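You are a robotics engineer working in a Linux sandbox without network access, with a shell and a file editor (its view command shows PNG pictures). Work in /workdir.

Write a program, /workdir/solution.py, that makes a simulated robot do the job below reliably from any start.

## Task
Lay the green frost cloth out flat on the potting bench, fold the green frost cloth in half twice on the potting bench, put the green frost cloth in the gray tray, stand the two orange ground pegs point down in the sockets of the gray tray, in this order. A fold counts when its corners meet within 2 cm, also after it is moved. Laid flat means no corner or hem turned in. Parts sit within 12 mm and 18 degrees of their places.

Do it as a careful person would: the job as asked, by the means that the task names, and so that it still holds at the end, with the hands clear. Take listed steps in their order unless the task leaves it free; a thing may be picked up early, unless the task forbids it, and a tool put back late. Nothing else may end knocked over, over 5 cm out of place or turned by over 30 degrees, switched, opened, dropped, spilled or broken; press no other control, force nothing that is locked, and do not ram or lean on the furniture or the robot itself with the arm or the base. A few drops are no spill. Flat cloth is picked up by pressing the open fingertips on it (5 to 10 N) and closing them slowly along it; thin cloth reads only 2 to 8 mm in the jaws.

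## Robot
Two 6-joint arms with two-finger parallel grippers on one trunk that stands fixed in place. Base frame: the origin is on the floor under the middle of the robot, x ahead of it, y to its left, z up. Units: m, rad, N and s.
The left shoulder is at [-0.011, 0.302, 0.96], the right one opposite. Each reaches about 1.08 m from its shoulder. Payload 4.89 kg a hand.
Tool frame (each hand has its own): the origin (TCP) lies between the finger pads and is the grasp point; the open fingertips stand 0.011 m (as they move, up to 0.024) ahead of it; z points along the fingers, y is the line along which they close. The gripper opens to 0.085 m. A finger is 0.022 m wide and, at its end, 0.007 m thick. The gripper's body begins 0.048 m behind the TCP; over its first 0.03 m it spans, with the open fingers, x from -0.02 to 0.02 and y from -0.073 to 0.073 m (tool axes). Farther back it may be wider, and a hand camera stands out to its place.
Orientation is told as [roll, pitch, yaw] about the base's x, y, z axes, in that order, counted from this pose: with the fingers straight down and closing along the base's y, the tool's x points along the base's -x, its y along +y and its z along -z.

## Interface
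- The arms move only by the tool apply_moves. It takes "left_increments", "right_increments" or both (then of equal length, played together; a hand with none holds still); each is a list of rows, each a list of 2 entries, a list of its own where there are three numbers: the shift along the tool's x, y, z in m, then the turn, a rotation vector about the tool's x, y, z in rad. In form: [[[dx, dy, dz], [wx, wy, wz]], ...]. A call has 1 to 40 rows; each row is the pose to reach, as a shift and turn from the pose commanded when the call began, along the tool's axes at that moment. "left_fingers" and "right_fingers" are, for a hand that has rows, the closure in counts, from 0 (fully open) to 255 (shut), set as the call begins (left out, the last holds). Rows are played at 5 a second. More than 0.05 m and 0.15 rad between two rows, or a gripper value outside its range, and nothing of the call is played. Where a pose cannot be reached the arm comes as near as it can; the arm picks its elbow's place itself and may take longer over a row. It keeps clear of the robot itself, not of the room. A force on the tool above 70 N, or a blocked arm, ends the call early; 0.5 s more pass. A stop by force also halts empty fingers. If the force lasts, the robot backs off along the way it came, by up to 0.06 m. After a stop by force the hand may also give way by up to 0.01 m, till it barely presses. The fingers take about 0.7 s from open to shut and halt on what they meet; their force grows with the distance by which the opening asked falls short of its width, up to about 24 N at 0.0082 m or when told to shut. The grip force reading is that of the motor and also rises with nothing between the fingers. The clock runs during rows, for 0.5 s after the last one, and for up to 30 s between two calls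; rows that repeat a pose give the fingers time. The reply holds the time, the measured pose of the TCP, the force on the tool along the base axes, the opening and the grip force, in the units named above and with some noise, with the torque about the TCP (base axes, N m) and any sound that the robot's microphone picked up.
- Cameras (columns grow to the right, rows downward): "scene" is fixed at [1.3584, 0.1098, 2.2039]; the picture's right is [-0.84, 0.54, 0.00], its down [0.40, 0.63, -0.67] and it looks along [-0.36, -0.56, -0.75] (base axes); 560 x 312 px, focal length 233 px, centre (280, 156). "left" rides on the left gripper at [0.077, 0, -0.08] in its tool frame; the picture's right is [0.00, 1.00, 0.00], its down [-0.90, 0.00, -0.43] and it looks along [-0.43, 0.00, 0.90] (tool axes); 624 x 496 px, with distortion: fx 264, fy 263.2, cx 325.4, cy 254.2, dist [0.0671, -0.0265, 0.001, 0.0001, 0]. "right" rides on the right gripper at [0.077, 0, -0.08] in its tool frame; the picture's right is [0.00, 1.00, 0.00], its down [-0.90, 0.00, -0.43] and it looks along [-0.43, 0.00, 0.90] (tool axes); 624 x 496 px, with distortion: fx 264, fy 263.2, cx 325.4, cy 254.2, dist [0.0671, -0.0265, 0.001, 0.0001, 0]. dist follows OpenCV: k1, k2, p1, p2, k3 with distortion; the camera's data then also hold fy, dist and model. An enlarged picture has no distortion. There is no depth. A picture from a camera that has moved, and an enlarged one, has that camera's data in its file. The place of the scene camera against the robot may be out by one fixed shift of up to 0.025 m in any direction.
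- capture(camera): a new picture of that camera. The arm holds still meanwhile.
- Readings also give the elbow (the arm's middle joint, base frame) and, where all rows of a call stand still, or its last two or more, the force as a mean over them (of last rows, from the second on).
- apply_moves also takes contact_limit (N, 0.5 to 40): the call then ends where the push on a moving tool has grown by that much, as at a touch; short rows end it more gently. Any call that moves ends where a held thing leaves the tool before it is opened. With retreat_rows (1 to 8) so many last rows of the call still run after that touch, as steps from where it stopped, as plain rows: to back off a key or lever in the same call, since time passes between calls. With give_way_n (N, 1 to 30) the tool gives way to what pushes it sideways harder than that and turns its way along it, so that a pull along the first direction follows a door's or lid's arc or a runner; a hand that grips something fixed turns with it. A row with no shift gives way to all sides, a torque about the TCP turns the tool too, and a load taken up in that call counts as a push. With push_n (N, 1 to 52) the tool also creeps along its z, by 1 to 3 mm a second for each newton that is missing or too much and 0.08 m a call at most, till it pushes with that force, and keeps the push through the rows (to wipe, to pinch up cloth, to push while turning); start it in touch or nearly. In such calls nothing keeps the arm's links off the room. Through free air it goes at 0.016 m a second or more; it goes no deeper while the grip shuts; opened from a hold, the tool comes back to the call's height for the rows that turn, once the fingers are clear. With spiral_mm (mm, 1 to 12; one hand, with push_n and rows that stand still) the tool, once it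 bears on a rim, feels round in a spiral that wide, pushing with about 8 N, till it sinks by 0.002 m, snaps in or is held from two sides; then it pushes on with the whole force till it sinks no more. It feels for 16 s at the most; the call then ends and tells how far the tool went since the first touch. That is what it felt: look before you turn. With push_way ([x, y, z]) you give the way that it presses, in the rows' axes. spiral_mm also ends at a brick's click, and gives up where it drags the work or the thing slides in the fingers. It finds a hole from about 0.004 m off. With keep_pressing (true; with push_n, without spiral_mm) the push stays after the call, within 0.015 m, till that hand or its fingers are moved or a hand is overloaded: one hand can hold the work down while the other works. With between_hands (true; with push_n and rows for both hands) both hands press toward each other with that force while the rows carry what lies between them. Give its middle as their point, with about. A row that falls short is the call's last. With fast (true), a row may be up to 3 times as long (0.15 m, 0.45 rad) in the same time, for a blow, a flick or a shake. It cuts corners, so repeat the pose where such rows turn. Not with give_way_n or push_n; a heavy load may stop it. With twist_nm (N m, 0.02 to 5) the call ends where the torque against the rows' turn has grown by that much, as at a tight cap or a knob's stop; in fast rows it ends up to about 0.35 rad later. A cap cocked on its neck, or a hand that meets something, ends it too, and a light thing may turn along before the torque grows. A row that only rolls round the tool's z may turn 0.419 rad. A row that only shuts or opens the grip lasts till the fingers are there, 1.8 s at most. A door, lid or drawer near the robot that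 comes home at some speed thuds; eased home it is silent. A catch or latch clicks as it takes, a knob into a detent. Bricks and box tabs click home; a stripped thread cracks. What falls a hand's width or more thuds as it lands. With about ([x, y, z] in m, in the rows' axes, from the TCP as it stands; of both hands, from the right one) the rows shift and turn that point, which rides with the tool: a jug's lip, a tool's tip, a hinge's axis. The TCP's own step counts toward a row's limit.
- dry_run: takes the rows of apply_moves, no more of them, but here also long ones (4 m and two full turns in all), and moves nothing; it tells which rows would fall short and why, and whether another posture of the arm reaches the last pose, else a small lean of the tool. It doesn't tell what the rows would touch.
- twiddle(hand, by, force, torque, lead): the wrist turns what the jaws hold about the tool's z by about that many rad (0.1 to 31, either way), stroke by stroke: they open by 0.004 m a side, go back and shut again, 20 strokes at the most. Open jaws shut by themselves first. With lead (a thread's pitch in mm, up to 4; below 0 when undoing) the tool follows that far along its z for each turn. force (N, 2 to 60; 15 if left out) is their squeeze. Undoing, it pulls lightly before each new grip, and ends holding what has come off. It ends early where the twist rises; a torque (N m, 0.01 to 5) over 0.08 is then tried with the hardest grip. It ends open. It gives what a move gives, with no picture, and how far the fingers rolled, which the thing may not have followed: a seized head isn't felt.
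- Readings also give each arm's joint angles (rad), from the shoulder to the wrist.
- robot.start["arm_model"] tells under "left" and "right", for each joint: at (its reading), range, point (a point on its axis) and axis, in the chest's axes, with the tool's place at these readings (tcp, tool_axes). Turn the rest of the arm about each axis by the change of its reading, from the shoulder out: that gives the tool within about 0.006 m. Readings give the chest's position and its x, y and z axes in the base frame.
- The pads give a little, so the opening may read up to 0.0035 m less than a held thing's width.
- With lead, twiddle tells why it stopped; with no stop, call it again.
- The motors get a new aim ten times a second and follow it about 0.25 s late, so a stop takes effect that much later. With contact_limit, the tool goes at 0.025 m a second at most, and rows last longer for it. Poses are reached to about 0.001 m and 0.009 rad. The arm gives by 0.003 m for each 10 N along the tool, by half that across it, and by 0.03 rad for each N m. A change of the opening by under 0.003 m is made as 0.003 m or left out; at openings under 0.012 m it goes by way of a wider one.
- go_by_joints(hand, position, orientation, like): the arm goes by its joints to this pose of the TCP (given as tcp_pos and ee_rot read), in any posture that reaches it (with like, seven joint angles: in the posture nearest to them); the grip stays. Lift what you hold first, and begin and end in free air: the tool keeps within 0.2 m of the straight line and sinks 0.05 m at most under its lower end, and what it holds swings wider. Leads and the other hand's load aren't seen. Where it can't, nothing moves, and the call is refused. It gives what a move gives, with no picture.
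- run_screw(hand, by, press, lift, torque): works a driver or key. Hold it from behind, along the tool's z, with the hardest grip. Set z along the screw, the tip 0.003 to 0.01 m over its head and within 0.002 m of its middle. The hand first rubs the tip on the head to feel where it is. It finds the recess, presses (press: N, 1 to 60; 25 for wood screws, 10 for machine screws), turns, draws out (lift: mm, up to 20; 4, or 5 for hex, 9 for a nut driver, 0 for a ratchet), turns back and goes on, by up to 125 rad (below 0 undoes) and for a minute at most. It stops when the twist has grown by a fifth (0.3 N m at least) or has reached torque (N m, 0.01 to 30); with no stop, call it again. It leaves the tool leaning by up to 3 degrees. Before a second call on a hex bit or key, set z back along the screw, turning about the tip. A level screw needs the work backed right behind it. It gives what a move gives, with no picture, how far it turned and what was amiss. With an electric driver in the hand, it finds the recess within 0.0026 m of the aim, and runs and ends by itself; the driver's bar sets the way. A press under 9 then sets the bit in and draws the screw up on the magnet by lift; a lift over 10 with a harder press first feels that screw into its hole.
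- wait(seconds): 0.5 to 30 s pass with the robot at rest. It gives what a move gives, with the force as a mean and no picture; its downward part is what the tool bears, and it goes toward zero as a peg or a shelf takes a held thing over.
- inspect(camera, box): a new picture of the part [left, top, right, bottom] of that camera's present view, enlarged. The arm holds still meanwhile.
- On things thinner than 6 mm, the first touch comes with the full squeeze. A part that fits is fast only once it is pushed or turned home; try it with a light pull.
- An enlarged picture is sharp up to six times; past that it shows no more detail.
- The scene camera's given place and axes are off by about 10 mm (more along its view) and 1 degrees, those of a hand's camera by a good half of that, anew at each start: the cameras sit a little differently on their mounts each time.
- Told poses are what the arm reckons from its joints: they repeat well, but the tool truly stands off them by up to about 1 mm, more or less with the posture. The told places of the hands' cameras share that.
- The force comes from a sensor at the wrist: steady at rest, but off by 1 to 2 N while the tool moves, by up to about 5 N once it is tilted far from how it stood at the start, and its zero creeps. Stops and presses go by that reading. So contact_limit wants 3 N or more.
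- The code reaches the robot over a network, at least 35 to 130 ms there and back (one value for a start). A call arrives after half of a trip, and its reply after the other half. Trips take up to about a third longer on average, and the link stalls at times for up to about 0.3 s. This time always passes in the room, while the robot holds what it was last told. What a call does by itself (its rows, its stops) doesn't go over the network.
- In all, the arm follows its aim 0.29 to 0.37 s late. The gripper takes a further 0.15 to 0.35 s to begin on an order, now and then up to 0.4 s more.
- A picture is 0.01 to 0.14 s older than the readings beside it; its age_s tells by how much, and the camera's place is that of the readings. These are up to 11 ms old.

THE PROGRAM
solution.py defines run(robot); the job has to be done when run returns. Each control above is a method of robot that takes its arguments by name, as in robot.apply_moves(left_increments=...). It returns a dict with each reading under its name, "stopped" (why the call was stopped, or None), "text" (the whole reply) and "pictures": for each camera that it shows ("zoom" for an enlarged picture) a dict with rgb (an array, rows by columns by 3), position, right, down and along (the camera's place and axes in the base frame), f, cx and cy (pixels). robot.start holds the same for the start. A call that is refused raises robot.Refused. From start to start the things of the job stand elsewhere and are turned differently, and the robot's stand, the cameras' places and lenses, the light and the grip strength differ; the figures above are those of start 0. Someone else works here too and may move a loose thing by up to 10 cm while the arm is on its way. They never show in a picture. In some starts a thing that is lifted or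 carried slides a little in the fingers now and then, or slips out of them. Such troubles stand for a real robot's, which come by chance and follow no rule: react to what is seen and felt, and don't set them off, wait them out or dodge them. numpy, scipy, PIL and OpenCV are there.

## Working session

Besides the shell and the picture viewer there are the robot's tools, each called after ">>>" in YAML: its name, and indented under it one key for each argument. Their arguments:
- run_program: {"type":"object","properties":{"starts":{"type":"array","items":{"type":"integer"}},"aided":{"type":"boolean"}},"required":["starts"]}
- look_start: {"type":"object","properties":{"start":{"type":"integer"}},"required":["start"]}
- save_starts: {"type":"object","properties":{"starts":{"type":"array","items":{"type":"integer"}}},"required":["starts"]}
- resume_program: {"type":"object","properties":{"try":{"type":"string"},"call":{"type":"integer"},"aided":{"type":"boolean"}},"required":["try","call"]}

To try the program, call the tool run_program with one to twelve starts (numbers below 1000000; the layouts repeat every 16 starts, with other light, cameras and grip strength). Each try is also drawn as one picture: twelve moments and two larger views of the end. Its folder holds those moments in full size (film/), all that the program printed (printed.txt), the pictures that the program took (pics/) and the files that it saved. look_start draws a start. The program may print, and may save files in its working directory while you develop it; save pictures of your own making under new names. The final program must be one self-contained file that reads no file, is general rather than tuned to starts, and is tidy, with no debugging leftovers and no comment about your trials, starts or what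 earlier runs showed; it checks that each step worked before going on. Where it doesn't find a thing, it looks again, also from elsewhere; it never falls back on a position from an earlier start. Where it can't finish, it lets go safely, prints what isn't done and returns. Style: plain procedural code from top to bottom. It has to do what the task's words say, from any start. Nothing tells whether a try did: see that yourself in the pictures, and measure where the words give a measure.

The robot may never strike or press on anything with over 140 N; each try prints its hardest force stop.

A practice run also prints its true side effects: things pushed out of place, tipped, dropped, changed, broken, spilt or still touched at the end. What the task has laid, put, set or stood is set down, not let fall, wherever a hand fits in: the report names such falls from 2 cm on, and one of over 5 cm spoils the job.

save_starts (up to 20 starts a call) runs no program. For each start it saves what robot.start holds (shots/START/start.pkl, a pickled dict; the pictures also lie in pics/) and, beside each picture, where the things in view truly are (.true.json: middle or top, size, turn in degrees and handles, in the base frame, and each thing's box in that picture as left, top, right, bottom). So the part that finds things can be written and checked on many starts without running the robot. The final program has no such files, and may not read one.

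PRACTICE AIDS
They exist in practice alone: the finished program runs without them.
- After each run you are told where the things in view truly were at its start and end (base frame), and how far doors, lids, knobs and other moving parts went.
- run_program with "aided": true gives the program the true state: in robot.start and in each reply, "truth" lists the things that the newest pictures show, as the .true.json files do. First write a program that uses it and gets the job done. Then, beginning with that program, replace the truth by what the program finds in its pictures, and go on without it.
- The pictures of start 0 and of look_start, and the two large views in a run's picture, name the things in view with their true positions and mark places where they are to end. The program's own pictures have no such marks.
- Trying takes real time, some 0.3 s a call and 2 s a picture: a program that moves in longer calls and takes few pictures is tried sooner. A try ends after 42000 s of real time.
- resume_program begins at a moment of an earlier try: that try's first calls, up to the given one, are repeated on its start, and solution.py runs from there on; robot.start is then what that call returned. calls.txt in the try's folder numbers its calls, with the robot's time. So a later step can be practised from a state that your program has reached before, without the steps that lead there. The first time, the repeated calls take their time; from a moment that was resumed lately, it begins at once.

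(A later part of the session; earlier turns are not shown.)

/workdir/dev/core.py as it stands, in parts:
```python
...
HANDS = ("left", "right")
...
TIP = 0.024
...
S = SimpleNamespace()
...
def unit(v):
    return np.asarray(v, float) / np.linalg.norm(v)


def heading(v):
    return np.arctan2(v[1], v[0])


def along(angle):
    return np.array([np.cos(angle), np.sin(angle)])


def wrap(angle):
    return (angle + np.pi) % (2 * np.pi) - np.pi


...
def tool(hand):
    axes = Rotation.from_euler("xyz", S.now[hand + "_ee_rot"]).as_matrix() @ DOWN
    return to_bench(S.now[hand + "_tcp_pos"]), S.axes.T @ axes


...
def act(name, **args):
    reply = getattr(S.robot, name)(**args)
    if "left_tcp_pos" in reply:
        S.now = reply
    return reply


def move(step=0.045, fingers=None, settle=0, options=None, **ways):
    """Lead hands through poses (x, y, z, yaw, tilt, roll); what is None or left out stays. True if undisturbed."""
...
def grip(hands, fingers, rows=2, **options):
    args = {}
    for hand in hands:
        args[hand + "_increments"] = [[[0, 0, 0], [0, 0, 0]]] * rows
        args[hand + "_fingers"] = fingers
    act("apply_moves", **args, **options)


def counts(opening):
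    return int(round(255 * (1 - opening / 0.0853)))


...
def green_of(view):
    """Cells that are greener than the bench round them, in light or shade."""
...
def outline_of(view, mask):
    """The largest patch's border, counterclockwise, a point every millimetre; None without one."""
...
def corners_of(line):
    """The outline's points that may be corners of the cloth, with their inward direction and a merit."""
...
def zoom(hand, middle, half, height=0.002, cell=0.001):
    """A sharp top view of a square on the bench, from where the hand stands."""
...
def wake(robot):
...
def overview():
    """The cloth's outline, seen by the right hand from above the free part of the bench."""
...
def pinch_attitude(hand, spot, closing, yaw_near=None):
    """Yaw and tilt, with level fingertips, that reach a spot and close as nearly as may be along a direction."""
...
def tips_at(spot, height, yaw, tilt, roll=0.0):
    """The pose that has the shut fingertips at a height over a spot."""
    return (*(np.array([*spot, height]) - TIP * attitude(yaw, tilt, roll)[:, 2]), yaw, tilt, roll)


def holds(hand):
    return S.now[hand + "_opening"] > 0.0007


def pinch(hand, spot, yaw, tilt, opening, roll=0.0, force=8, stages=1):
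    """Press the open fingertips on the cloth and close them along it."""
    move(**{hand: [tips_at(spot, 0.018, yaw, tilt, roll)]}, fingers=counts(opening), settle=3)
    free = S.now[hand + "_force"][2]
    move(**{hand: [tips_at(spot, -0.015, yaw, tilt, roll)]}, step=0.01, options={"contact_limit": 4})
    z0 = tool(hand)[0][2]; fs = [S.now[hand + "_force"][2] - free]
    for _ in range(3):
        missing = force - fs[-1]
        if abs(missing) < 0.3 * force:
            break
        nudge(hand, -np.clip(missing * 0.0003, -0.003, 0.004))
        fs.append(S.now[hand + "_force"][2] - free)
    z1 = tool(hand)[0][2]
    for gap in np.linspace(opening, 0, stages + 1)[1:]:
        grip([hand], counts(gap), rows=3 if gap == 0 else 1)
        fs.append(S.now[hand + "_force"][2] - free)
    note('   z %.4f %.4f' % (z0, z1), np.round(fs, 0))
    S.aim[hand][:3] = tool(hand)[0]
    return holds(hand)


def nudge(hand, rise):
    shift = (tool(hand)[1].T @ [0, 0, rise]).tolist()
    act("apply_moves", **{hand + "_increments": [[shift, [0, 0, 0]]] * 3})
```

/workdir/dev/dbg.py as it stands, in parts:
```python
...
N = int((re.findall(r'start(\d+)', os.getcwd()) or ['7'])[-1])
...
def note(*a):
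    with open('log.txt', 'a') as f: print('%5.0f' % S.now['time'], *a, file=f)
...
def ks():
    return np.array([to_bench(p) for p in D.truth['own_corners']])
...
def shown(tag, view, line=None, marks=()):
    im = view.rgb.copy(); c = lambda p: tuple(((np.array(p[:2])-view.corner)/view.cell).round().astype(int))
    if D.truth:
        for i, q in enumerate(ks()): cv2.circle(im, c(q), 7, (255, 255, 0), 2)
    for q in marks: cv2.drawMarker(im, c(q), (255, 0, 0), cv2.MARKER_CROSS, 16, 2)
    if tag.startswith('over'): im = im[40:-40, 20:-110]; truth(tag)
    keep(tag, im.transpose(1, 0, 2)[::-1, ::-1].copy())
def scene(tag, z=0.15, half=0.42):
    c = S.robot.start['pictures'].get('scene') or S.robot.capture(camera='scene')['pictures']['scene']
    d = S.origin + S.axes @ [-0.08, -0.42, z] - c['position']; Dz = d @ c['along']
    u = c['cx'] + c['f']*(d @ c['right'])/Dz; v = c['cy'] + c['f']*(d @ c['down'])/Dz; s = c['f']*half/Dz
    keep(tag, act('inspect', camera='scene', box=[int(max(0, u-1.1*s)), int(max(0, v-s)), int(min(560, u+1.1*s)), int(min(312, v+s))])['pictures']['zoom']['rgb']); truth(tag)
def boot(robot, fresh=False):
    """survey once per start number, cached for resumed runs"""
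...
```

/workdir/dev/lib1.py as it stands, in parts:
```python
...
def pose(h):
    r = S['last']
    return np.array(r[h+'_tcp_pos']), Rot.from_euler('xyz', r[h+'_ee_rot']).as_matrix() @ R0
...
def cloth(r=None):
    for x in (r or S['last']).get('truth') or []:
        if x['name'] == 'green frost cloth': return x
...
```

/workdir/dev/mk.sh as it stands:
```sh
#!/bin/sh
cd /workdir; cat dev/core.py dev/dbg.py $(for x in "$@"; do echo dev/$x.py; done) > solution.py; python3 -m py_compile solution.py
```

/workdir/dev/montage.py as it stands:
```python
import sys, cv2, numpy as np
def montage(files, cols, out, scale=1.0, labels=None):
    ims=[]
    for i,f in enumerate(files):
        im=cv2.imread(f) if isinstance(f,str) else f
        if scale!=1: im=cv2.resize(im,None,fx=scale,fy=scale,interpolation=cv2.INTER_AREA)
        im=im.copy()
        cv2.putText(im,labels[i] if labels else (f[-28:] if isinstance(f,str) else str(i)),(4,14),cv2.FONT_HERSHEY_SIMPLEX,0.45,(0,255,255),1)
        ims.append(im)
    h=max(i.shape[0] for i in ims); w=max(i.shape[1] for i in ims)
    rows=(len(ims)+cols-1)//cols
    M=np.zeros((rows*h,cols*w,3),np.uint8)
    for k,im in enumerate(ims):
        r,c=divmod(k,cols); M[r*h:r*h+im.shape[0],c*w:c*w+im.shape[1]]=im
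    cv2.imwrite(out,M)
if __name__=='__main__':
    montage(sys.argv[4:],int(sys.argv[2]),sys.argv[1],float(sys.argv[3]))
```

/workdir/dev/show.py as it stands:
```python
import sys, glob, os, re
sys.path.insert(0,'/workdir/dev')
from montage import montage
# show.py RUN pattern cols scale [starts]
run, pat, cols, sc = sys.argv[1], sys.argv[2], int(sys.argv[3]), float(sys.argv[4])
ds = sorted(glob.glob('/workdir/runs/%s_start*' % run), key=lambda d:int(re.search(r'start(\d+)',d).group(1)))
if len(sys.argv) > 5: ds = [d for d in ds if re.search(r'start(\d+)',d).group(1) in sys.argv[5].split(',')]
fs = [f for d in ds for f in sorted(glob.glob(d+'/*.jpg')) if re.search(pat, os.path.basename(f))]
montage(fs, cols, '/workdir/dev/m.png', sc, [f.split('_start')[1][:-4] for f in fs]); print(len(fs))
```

```bash
cd /workdir && python3 - <<'E'
import re
s=open('dev/core.py').read()
i=s.index('def holds(hand):')
s=s[:i]+'''def holds(hand):
    return S.now[hand + "_opening"] > 0.0007


def rise(hand, heights, **options):
    """Go straight up by these heights, counted from the commanded pose."""
    up = tool(hand)[1][2]
    act("apply_moves", **{hand + "_increments": [[(up * h).tolist(), [0, 0, 0]] for h in heights]}, **options)
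    S.aim[hand][:3] = tool(hand)[0]


def pinch(hand, spot, yaw, tilt, opening, roll=0.0, press=0.002, above=0.015):
    """Press the open fingertips on the cloth, close them along it and lift a little."""
    move(**{hand: [tips_at(spot, above, yaw, tilt, roll)]}, fingers=counts(opening), settle=1)
    f0 = S.now[hand + "_force"][2]
    move(**{hand: [tips_at(spot, -0.015, yaw, tilt, roll)]}, step=0.01, options={"contact_limit": 4})
    f1 = S.now[hand + "_force"][2]
    rise(hand, [-press])
    note('   pinch z %.4f' % tool(hand)[0][2], 'F %.0f %.0f' % (f1 - f0, S.now[hand + "_force"][2] - f0))
    rise(hand, [0, 0.008, 0.016], **{hand + "_fingers": 255})
    return holds(hand)


def take_corner(hand, place, inward, deep=0.014, yaw_near=None, press=0.002, slope=0.07):
    """Pinch a corner or hem: the outer finger lands on the bench beside it, the inner one on the cloth."""
    yaw, tilt = pinch_attitude(hand, place, inward, yaw_near)
    roll = slope * np.sign(along(yaw + np.pi / 2) @ inward)
    return pinch(hand, place + deep * inward, yaw, tilt, 2 * deep + 0.01, roll, press)
'''
open('dev/core.py','w').write(s)
E
cat > dev/x2.py <<'E'
def bare(robot):
    wake(robot)
    move(right=[(0.62, -0.55, 0.1, 0)], fingers=255)
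    spot = {4: (0.50, -0.52), 20: (0.50, -0.52), 36: (0.50, -0.52)}[N]
    move(right=[tips_at(spot, 0.03, 0, 0)])
    def test(opening, roll, press, rows, **kw):
        move(right=[tips_at(spot, 0.012, 0, 0, roll)], fingers=counts(opening), settle=1)
        move(right=[tips_at(spot, -0.015, 0, 0, roll)], step=0.01, options={"contact_limit": 4})
        z = tool('right')[0][2]
        rise('right', [-press]); f = S.now['right_force'][2]; t = S.now['time']
        rise('right', rows, right_fingers=255, **kw)
        note((opening, roll, press, rows, kw), 'z %.4f' % z, 'F', f, S.now['right_force'], 'dt %.1f' % (S.now['time']-t), S.now['right_opening'])
    V = {4: [(0, 0, 0.003, [0]*6), (0.036, 0, 0.003, [0]*3), (0.036, 0.07, 0.003, [0]*3), (0.036, 0.07, 0.006, [0]*3), (0.036, 0.15, 0.003, [0]*3), (0.06, 0, 0.002, [0]*3)],
         20: [(0.036, 0, 0.003, [0, .008, .016]), (0.036, 0.07, 0.003, [0, .008, .016]), (0.036, 0.07, 0.001, [0, .008, .016]), (0.036, 0, 0.001, [0]*3), (0.036, 0.07, 0.001, [0]*3), (0.06, 0.07, 0.001, [0, .008, .016])]}
    for v in V[N]: test(*v)
def close_look(hand, k, yaw, tilt):
    move(**{hand: [tips_at(k, 0.09, yaw, tilt)]}, fingers=0, settle=1)
    v = zoom(hand, k[:2], 0.06, cell=0.0005); l = outline_of(v, green_of(v))
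    c = min(corners_of(l), key=lambda c: np.linalg.norm(c.place-k[:2]))
    shown('pre', v, marks=[c.place]); return c
def run(robot):
    if N != 7: return bare(robot)
    boot(robot)
    move(left=[(-0.2, 0.0, 0.3, 0, 0, 0)])
    overview(); K = ks()
    move(right=[(-0.1, -0.95, 0.45, 0, 0, 0)])
    def get(hand, i, d, near=None):
        for n in range(3):
            c = close_look(hand, ks()[i][:2], *pinch_attitude(hand, ks()[i][:2], d, near)); d = c.inward
            ok = take_corner(hand, c.place, c.inward, yaw_near=near)
            act('inspect', camera=hand, box=[255, 265, 395, 376])
            note(hand, i, ok, S.now[hand+'_opening'], 'tip', ((ks()[i]-tool(hand)[0])*1000).round(), 'yaw', S.aim[hand][3:].round(2), 'inward %.2f' % heading(d))
            if ok: return heading(d) - S.aim[hand][3]
    a = get('left', 0, unit([0.48, 0.87]))
    move(left=[(-0.22, -0.42, 0.16, None, 0, 0), (-0.14, -0.19, 0.12, -np.pi/4-a)])
    move(right=[(-0.05, -0.6, 0.45)])
    b = get('right', 3, unit([-0.87, 0.48]))
    scene('two')
    move(left=[(-0.1, -0.2, 0.25), (-0.1, -0.21, 0.42, -np.pi/4-a, 0, 0)], right=[(0.1, -0.52, 0.25), (-0.1, -0.635, 0.42, wrap(np.pi/4-b), 0, 0)], settle=3)
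    note(S.now['left_force'], S.now['right_force'], S.aim)
    scene('hang')
    move(left=[(0.14, None, 0.42)], right=[(0.14, None, 0.42)], settle=3)
    way = [(0.14, None, 0.38), (0.06, None, 0.33), (-0.08, None, 0.2), (-0.2, None, 0.06), (-0.225, None, 0.032)]
    move(left=way, right=way, step=0.03, settle=1)
    scene('laid')
    grip(HANDS, counts(0.035))
    move(left=[(-0.24, None, 0.07), (-0.24, 0.0, 0.3)], right=[(-0.24, None, 0.07), (-0.24, None, 0.3)])
    overview()
E
dev/mk.sh x2
```

```text
(no output)
```

>>> run_program:
  starts: [4,20]
  aided: true

```text
start 4: the program ran to its end; ended at 38 s after 26 calls; force stops 0; side effects: none; picture: runs/014_start4/film.png
truly, at the start (base frame, m): green frost cloth middle [0.629, -0.268, 0.825], its own corners [[0.604, -0.145, 0.801], [0.53, -0.251, 0.806], [0.702, -0.376, 0.801], [0.691, -0.293, 0.84]], 23% lying open; potting bench top [0.96, 0.36, 0.8], turned -90.0 degrees; gray tray top [0.714, 0.2, 0.817], turned -90.0 degrees; orange ground peg middle [0.487, 0.268, 0.82], turned 180.0 degrees; orange ground peg middle [0.487, 0.132, 0.82], turned 0.0 degrees; small spray bottle trigger middle [0.78, -0.614, 0.98], turned to -0.0 degrees (shut 0.0, open 20.0); small spray bottle middle [0.77, -0.585, 0.912], turned 110.0 degrees; frost kit board middle [0.662, 0.2, 0.806], turned -90.0 degrees; gray tray middle [0.701, 0.2, 0.838], turned -90.0 degrees
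truly, at the end (base frame, m): green frost cloth middle [0.629, -0.268, 0.825], its own corners [[0.604, -0.145, 0.801], [0.53, -0.251, 0.806], [0.702, -0.376, 0.801], [0.691, -0.293, 0.84]], 23% lying open; potting bench top [0.96, 0.36, 0.8], turned -90.0 degrees; gray tray top [0.714, 0.2, 0.817], turned -90.0 degrees; orange ground peg middle [0.487, 0.268, 0.82], turned 180.0 degrees; orange ground peg middle [0.487, 0.132, 0.82], turned 0.0 degrees; small spray bottle middle [0.77, -0.585, 0.912], turned 110.0 degrees; frost kit board middle [0.662, 0.2, 0.806], turned -90.0 degrees; gray tray middle [0.701, 0.2, 0.838], turned -90.0 degrees
truly, parts that move: small spray bottle trigger turns from 0 (shut) to 20 (open) degrees: -0 at the start, -0 to -0 on the way, -0 at the end

start 20: the program ran to its end; ended at 38 s after 26 calls; force stops 0; side effects: none; picture: runs/014_start20/film.png
truly, at the start (base frame, m): green frost cloth middle [0.629, -0.268, 0.825], its own corners [[0.604, -0.145, 0.801], [0.53, -0.251, 0.806], [0.702, -0.376, 0.801], [0.691, -0.293, 0.84]], 23% lying open; potting bench top [0.96, 0.36, 0.8], turned -90.0 degrees; gray tray top [0.714, 0.2, 0.817], turned -90.0 degrees; orange ground peg middle [0.487, 0.268, 0.82], turned 180.0 degrees; orange ground peg middle [0.487, 0.132, 0.82], turned 0.0 degrees; frost kit board middle [0.662, 0.2, 0.806], turned -90.0 degrees; gray tray middle [0.701, 0.2, 0.838], turned -90.0 degrees
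truly, at the end (base frame, m): green frost cloth middle [0.629, -0.268, 0.825], its own corners [[0.604, -0.145, 0.801], [0.53, -0.251, 0.806], [0.702, -0.376, 0.801], [0.691, -0.293, 0.84]], 23% lying open; potting bench top [0.96, 0.36, 0.8], turned -90.0 degrees; gray tray top [0.714, 0.2, 0.817], turned -90.0 degrees; orange ground peg middle [0.487, 0.268, 0.82], turned 180.0 degrees; orange ground peg middle [0.487, 0.132, 0.82], turned 0.0 degrees; small spray bottle middle [0.77, -0.585, 0.912], turned 110.0 degrees; frost kit board middle [0.662, 0.2, 0.806], turned -90.0 degrees; gray tray middle [0.701, 0.2, 0.838], turned -90.0 degrees
truly, parts that move: small spray bottle trigger turns from 0 (shut) to 20 (open) degrees: -0 at the start, -0 to -0 on the way, -0 at the end
```

>>> resume_program:
  try: "007_start7"
  call: 43
  aided: true

```text
start 7: the program ran to its end; ended at 148 s after 33 calls; force stops 0; side effects: none; picture: runs/015_start7/film.png
truly, at the start (base frame, m): green frost cloth middle [0.577, -0.203, 0.823], its own corners [[0.554, -0.091, 0.801], [0.471, -0.19, 0.806], [0.66, -0.313, 0.801], [0.695, -0.164, 0.801]], 23% lying open; gray tray top [0.714, 0.2, 0.817], turned -90.0 degrees; orange ground peg middle [0.487, 0.268, 0.82], turned 180.0 degrees; orange ground peg middle [0.487, 0.132, 0.82], turned 0.0 degrees; frost kit board middle [0.662, 0.2, 0.806], turned -90.0 degrees; gray tray middle [0.701, 0.2, 0.838], turned -90.0 degrees; small spray bottle middle [0.77, -0.585, 0.912], turned 110.0 degrees
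truly, at the end (base frame, m): green frost cloth middle [0.659, -0.207, 0.801], its own corners [[0.473, -0.004, 0.818], [0.828, 0.032, 0.801], [0.855, -0.421, 0.802], [0.48, -0.44, 0.809]], 97% lying open; gray tray top [0.714, 0.2, 0.817], turned -90.0 degrees; orange ground peg middle [0.487, 0.268, 0.82], turned 180.0 degrees; orange ground peg middle [0.487, 0.132, 0.82], turned 0.0 degrees; frost kit board middle [0.662, 0.2, 0.806], turned -90.0 degrees; gray tray middle [0.701, 0.2, 0.838], turned -90.0 degrees
truly, parts that move: small spray bottle trigger turns from 0 (shut) to 20 (open) degrees: -0 at the start, -0 to -0 on the way, -0 at the end
```

```bash
cd /workdir; ls -la --time-style=full-iso runs/01[45]*/log.txt; tail -n 40 runs/01[45]*/log.txt
```

```text
-rw-r--r-- 1 agent agent 541 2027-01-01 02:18:33.303536764 +0000 runs/014_start20/log.txt
-rw-r--r-- 1 agent agent 626 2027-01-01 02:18:35.113234579 +0000 runs/014_start4/log.txt
-rw-r--r-- 1 agent agent 852 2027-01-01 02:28:15.063909872 +0000 runs/015_start7/log.txt
==> runs/014_start20/log.txt <==
   10 (0.036, 0, 0.003, [0, 0.008, 0.016], {}) z 0.0229 F 7.9 [-0.2, 0.1, -0.5] dt 2.3 0.0
   16 (0.036, 0.07, 0.003, [0, 0.008, 0.016], {}) z 0.0243 F 7.6 [0.2, -0.2, -0.9] dt 1.9 0.0
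   21 (0.036, 0.07, 0.001, [0, 0.008, 0.016], {}) z 0.0241 F 2.4 [0.0, -0.1, -0.6] dt 1.9 0.0
   27 (0.036, 0, 0.001, [0, 0, 0], {}) z 0.0229 F 2.8 [-1.6, 0.2, 5.9] dt 1.9 0.0
   32 (0.036, 0.07, 0.001, [0, 0, 0], {}) z 0.0241 F 2.6 [-0.5, -0.7, 1.5] dt 1.9 0.0
   38 (0.06, 0.07, 0.001, [0, 0.008, 0.016], {}) z 0.0211 F 2.4 [-0.1, -0.4, -0.7] dt 1.9 0.0

==> runs/014_start4/log.txt <==
    9 (0, 0, 0.003, [0, 0, 0, 0, 0, 0], {}) z 0.0238 F 8.4 [-1.1, 0.8, 8.4] dt 1.9 0.0
   15 (0.036, 0, 0.003, [0, 0, 0], {}) z 0.0228 F 8.2 [-4.1, 2.1, 13.1] dt 2.1 0.0
   21 (0.036, 0.07, 0.003, [0, 0, 0], {}) z 0.0244 F 7.1 [-0.4, -3.5, 7.4] dt 1.9 0.0
   26 (0.036, 0.07, 0.006, [0, 0, 0], {}) z 0.0244 F 12.9 [-1.2, -7.1, 13.6] dt 2.1 0.0
   32 (0.036, 0.15, 0.003, [0, 0, 0], {}) z 0.0260 F 6.9 [1.3, -1.9, 3.7] dt 1.9 0.0
   38   STOP stopped in row 1 (right hand): the held thing left the tool; the commanded pose is now the measured one
   38 (0.06, 0, 0.002, [0, 0, 0], {}) z 0.0190 F 4.8 [0.2, 0.1, 1.4] dt 3.0 0.0

==> runs/015_start7/log.txt <==
   96 over open 0.68 [[-224,-573,1],[-237,-223,13],[111,-355,2],[217,-455,9]]
  109    pinch z 0.0244 F 1 4
  110 left 0 True 0.0015 tip [ -1.   2. -24.] yaw [-0.74 -0.    0.07] inward 0.83
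  126    pinch z 0.0243 F 1 4
  127 right 3 True 0.0015 tip [ -1.   0. -12.] yaw [ 0.52 -0.    0.07] inward 2.08
  127 two open 0.41 [[-141,-189,98],[-231,-228,15],[99,-362,2],[122,-465,26]]
  132 [0.0, -0.5, 0.1] [-0.1, 0.6, 0.0] {'left': array([-0.1       , -0.21      ,  0.42      , -2.36213742,  0.        ,  0.        ]), 'right': array([-0.1       , -0.635     ,  0.42      , -0.78264476,  0.        ,  0.        ])}
  132 hang open 0.11 [[-100,-210,396],[-79,-183,52],[-74,-627,41],[-102,-634,407]]
  141 laid open 0.97 [[-224,-211,9],[117,-169,1],[143,-622,2],[-224,-634,18]]
  148 over open 0.97 [[-238,-204,18],[117,-169,1],[143,-622,2],[-232,-640,9]]
```

```bash
cd /workdir
python3 dev/show.py 015 '.' 3 0.7; tail -5 runs/015_start7/calls.txt
```

```text
7
72 141.4 s inspect
73 143.1 s apply_moves
74 145.4 s apply_moves
75 148.0 s apply_moves
76 148.1 s inspect
```

View /workdir/dev/m.png

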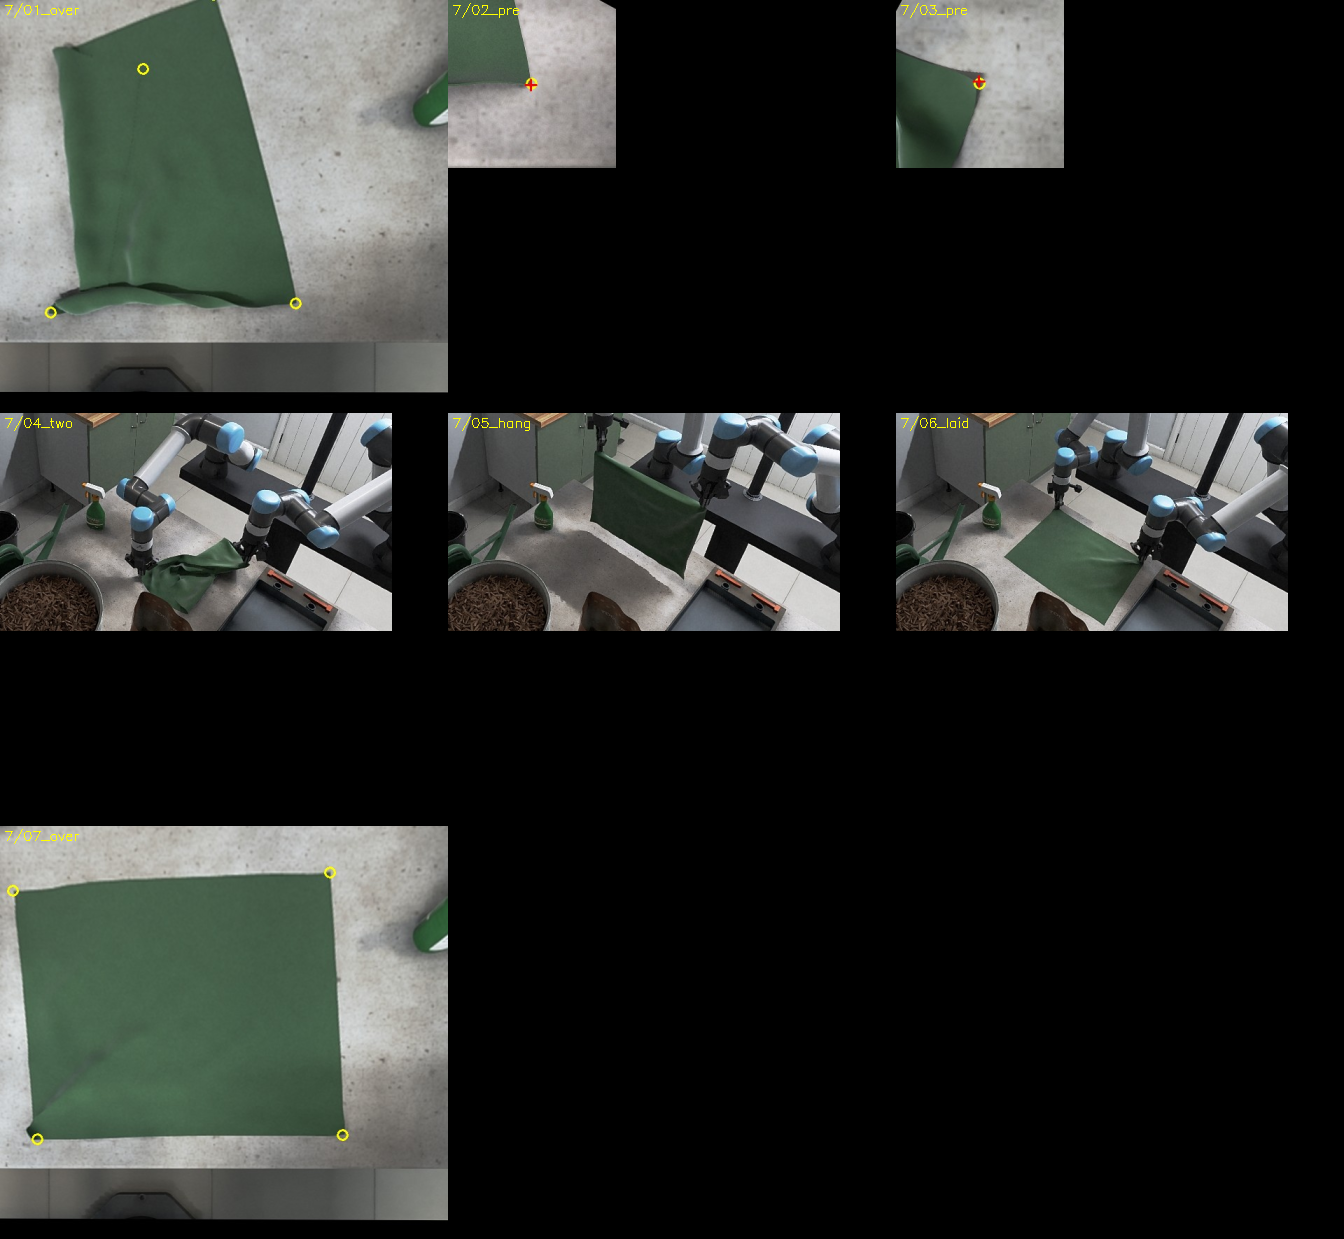

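```bash
cd /workdir && cat >> dev/dbg.py <<'E'
def exp():
    n = int(open('/workdir/dev/exp.txt').read()); open('/workdir/dev/exp.txt', 'w').write(str(n+1)); return n
def tips(hand, i=None):
    act('inspect', camera=hand, box=[255, 265, 395, 376])
    K = ks() - tool(hand)[0]; near = np.argsort(np.linalg.norm(K, axis=1))[:2]
    note(hand, 'open', S.now[hand+'_opening'], {int(i): (K[i]*1000).round().astype(int).tolist() for i in near if np.linalg.norm(K[i]) < 0.08})
E
cat > dev/x3.py <<'E'
def arc(p, q, h, end=0.012, n=10):
    t = np.linspace(0, 1, n+1)[1:]
    return [(*(p + (q-p)*(1-np.cos(np.pi*s))/2), TIP + end + h*np.sin(np.pi*s)) for s in t]
def let_go(hands, away):
    grip(hands, counts(0.03))
    move(**{h: [(*(S.aim[h][:2]+0.01*away), 0.06), (None, None, 0.15)] for h in hands})
def run(robot):
    boot(robot); e = exp(); note('exp', e)
    act('inspect', camera='right', box=[100, 50, 500, 318]); K = ks()[:, :2]
    if e in (0, 1):
        p, q = (K[2]+K[3])/2, (K[0]+K[1])/2; d = unit(q-p)
        move(right=[tips_at(p, 0.08, *pinch_attitude('right', p, d))])
        take_corner('right', p, d); tips('right')
        w = arc(p+0.014*d, q-0.014*d, (0.07, 0.18)[e])
        move(right=w[:4], step=0.025); scene('a', 0.05, 0.3)
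        move(right=w[4:6], step=0.025); scene('b', 0.05, 0.3)
        move(right=w[6:], step=0.025); scene('c', 0.05, 0.3)
        let_go(['right'], d); overview()
    if e == 2:
        way = {}
        for h, a, b, side in (('left', 1, 0, unit(K[2]-K[1])), ('right', 2, 3, unit(K[1]-K[2]))):
            p, q = K[a]+0.012*side, K[b]+0.012*side; d = unit(q-p)
            move(**{h: [tips_at(p, 0.15, *pinch_attitude(h, p, d)), tips_at(p, 0.05, *pinch_attitude(h, p, d))]})
            take_corner(h, p, d); tips(h)
            way[h] = arc(p+0.014*d, q-0.014*d, 0.13)
        move(**{h: w[:5] for h, w in way.items()}, step=0.03); scene('a', 0.05, 0.3)
        move(**{h: w[5:] for h, w in way.items()}, step=0.03); scene('c', 0.05, 0.3)
        let_go(HANDS, d); move(left=[(-0.2, 0.1, 0.3)]); overview()
E
echo 0 > dev/exp.txt; dev/mk.sh x3
```

```text
(no output)
```

>>> resume_program:
  try: "015_start7"
  call: 76
  aided: true

```text
start 7: the program ran to its end; ended at 171 s after 20 calls; force stops 0; side effects: none; picture: runs/016_start7/film.png
truly, at the start (base frame, m): green frost cloth middle [0.577, -0.203, 0.823], its own corners [[0.554, -0.091, 0.801], [0.471, -0.19, 0.806], [0.66, -0.313, 0.801], [0.695, -0.164, 0.801]], 23% lying open; gray tray top [0.714, 0.2, 0.817], turned -90.0 degrees; orange ground peg middle [0.487, 0.268, 0.82], turned 180.0 degrees; orange ground peg middle [0.487, 0.132, 0.82], turned 0.0 degrees; frost kit board middle [0.662, 0.2, 0.806], turned -90.0 degrees; gray tray middle [0.701, 0.2, 0.838], turned -90.0 degrees; small spray bottle middle [0.77, -0.585, 0.912], turned 110.0 degrees
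truly, at the end (base frame, m): green frost cloth middle [0.654, -0.097, 0.804], its own corners [[0.464, -0.015, 0.815], [0.828, 0.014, 0.801], [0.779, -0.097, 0.806], [0.652, -0.137, 0.818]], 45% lying open; potting bench top [0.96, 0.36, 0.8], turned -90.0 degrees; gray tray top [0.714, 0.2, 0.817], turned -90.0 degrees; orange ground peg middle [0.487, 0.268, 0.82], turned 180.0 degrees; orange ground peg middle [0.487, 0.132, 0.82], turned 0.0 degrees; frost kit board middle [0.662, 0.2, 0.806], turned -90.0 degrees; gray tray middle [0.701, 0.2, 0.838], turned -90.0 degrees
truly, parts that move: small spray bottle trigger turns from 0 (shut) to 20 (open) degrees: -0 at the start, -0 to -0 on the way, -0 at the end
```

>>> resume_program:
  try: "015_start7"
  call: 76
  aided: true

```text
start 7: the program ran to its end; ended at 172 s after 20 calls; force stops 0; side effects: none; picture: runs/017_start7/film.png
truly, at the start (base frame, m): green frost cloth middle [0.577, -0.203, 0.823], its own corners [[0.554, -0.091, 0.801], [0.471, -0.19, 0.806], [0.66, -0.313, 0.801], [0.695, -0.164, 0.801]], 23% lying open; gray tray top [0.714, 0.2, 0.817], turned -90.0 degrees; orange ground peg middle [0.487, 0.268, 0.82], turned 180.0 degrees; orange ground peg middle [0.487, 0.132, 0.82], turned 0.0 degrees; frost kit board middle [0.662, 0.2, 0.806], turned -90.0 degrees; gray tray middle [0.701, 0.2, 0.838], turned -90.0 degrees; small spray bottle middle [0.77, -0.585, 0.912], turned 110.0 degrees
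truly, at the end (base frame, m): green frost cloth middle [0.646, -0.101, 0.807], its own corners [[0.467, -0.014, 0.816], [0.827, 0.012, 0.801], [0.658, -0.154, 0.819], [0.668, -0.14, 0.804]], 44% lying open; gray tray top [0.714, 0.2, 0.817], turned -90.0 degrees; orange ground peg middle [0.487, 0.268, 0.82], turned 180.0 degrees; orange ground peg middle [0.487, 0.132, 0.82], turned 0.0 degrees; frost kit board middle [0.662, 0.2, 0.806], turned -90.0 degrees; gray tray middle [0.701, 0.2, 0.838], turned -90.0 degrees
truly, parts that move: small spray bottle trigger turns from 0 (shut) to 20 (open) degrees: -0 at the start, -0 to -0 on the way, -0 at the end
```

>>> resume_program:
  try: "015_start7"
  call: 76
  aided: true

```text
start 7: the program ran to its end; ended at 183 s after 24 calls; force stops 0; side effects: none; picture: runs/018_start7/film.png
truly, at the start (base frame, m): green frost cloth middle [0.577, -0.203, 0.823], its own corners [[0.554, -0.091, 0.801], [0.471, -0.19, 0.806], [0.66, -0.313, 0.801], [0.695, -0.164, 0.801]], 23% lying open; gray tray top [0.714, 0.2, 0.817], turned -90.0 degrees; orange ground peg middle [0.487, 0.268, 0.82], turned 180.0 degrees; orange ground peg middle [0.487, 0.132, 0.82], turned 0.0 degrees; frost kit board middle [0.662, 0.2, 0.806], turned -90.0 degrees; gray tray middle [0.701, 0.2, 0.838], turned -90.0 degrees; small spray bottle middle [0.77, -0.585, 0.912], turned 110.0 degrees
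truly, at the end (base frame, m): green frost cloth middle [0.658, -0.207, 0.801], its own corners [[0.466, 0.002, 0.816], [0.827, 0.029, 0.801], [0.848, -0.422, 0.803], [0.48, -0.44, 0.809]], 98% lying open; gray tray top [0.714, 0.2, 0.817], turned -90.0 degrees; orange ground peg middle [0.487, 0.268, 0.82], turned 180.0 degrees; orange ground peg middle [0.487, 0.132, 0.82], turned 0.0 degrees; frost kit board middle [0.662, 0.2, 0.806], turned -90.0 degrees; gray tray middle [0.701, 0.2, 0.838], turned -90.0 degrees; ball of twine middle [0.827, 0.441, 0.835], turned -105.0 degrees
truly, parts that move: small spray bottle trigger turns from 0 (shut) to 20 (open) degrees: -0 at the start, -0 to -0 on the way, -0 at the end
```

```bash
cd /workdir; tail -n 40 runs/01[678]*/log.txt; python3 dev/show.py '01[678]' '.' 4 0.75
```

```text
==> runs/016_start7/log.txt <==
  148 exp 0
  155    pinch z 0.0240 F 2 4
  157 right open 0.002 {}
  160 a open 0.73 [[-246,-216,15],[117,-187,1],[43,-562,3],[-98,-585,6]]
  162 b open 0.58 [[-246,-216,15],[117,-187,1],[37,-444,16],[-50,-462,7]]
  164 c open 0.45 [[-247,-215,15],[117,-187,1],[68,-296,6],[-59,-335,21]]
  170 over open 0.45 [[-247,-215,15],[117,-187,1],[68,-297,6],[-59,-337,18]]

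==> runs/017_start7/log.txt <==
  148 exp 1
  155    pinch z 0.0241 F 1 5
  157 right open 0.002 {}
  160 a open 0.61 [[-244,-214,16],[116,-189,1],[25,-510,33],[-37,-503,40]]
  162 b open 0.47 [[-244,-215,16],[116,-189,1],[-19,-434,42],[-33,-406,53]]
  166 c open 0.44 [[-244,-214,16],[116,-189,1],[-53,-351,22],[-44,-339,6]]
  172 over open 0.44 [[-244,-214,16],[116,-189,1],[-53,-354,19],[-43,-340,4]]

==> runs/018_start7/log.txt <==
  148 exp 2
  156    pinch z 0.0242 F 1 3
  158   STOP stopped in row 3 (left hand): the held thing left the tool; the commanded pose is now the measured one
  158 left open 0.0 {1: [10, 10, -37]}
  166    pinch z 0.0243 F 1 4
  168   STOP stopped in row 3 (right hand): the held thing left the tool; the commanded pose is now the measured one
  168 right open 0.0 {2: [6, -13, -35]}
  170 a open 0.97 [[-238,-204,18],[116,-172,1],[136,-623,3],[-232,-640,9]]
  173 c open 0.97 [[-239,-204,17],[116,-172,1],[136,-623,3],[-232,-640,9]]
  183 over open 0.98 [[-245,-198,16],[116,-172,1],[136,-623,3],[-232,-640,9]]
11
```

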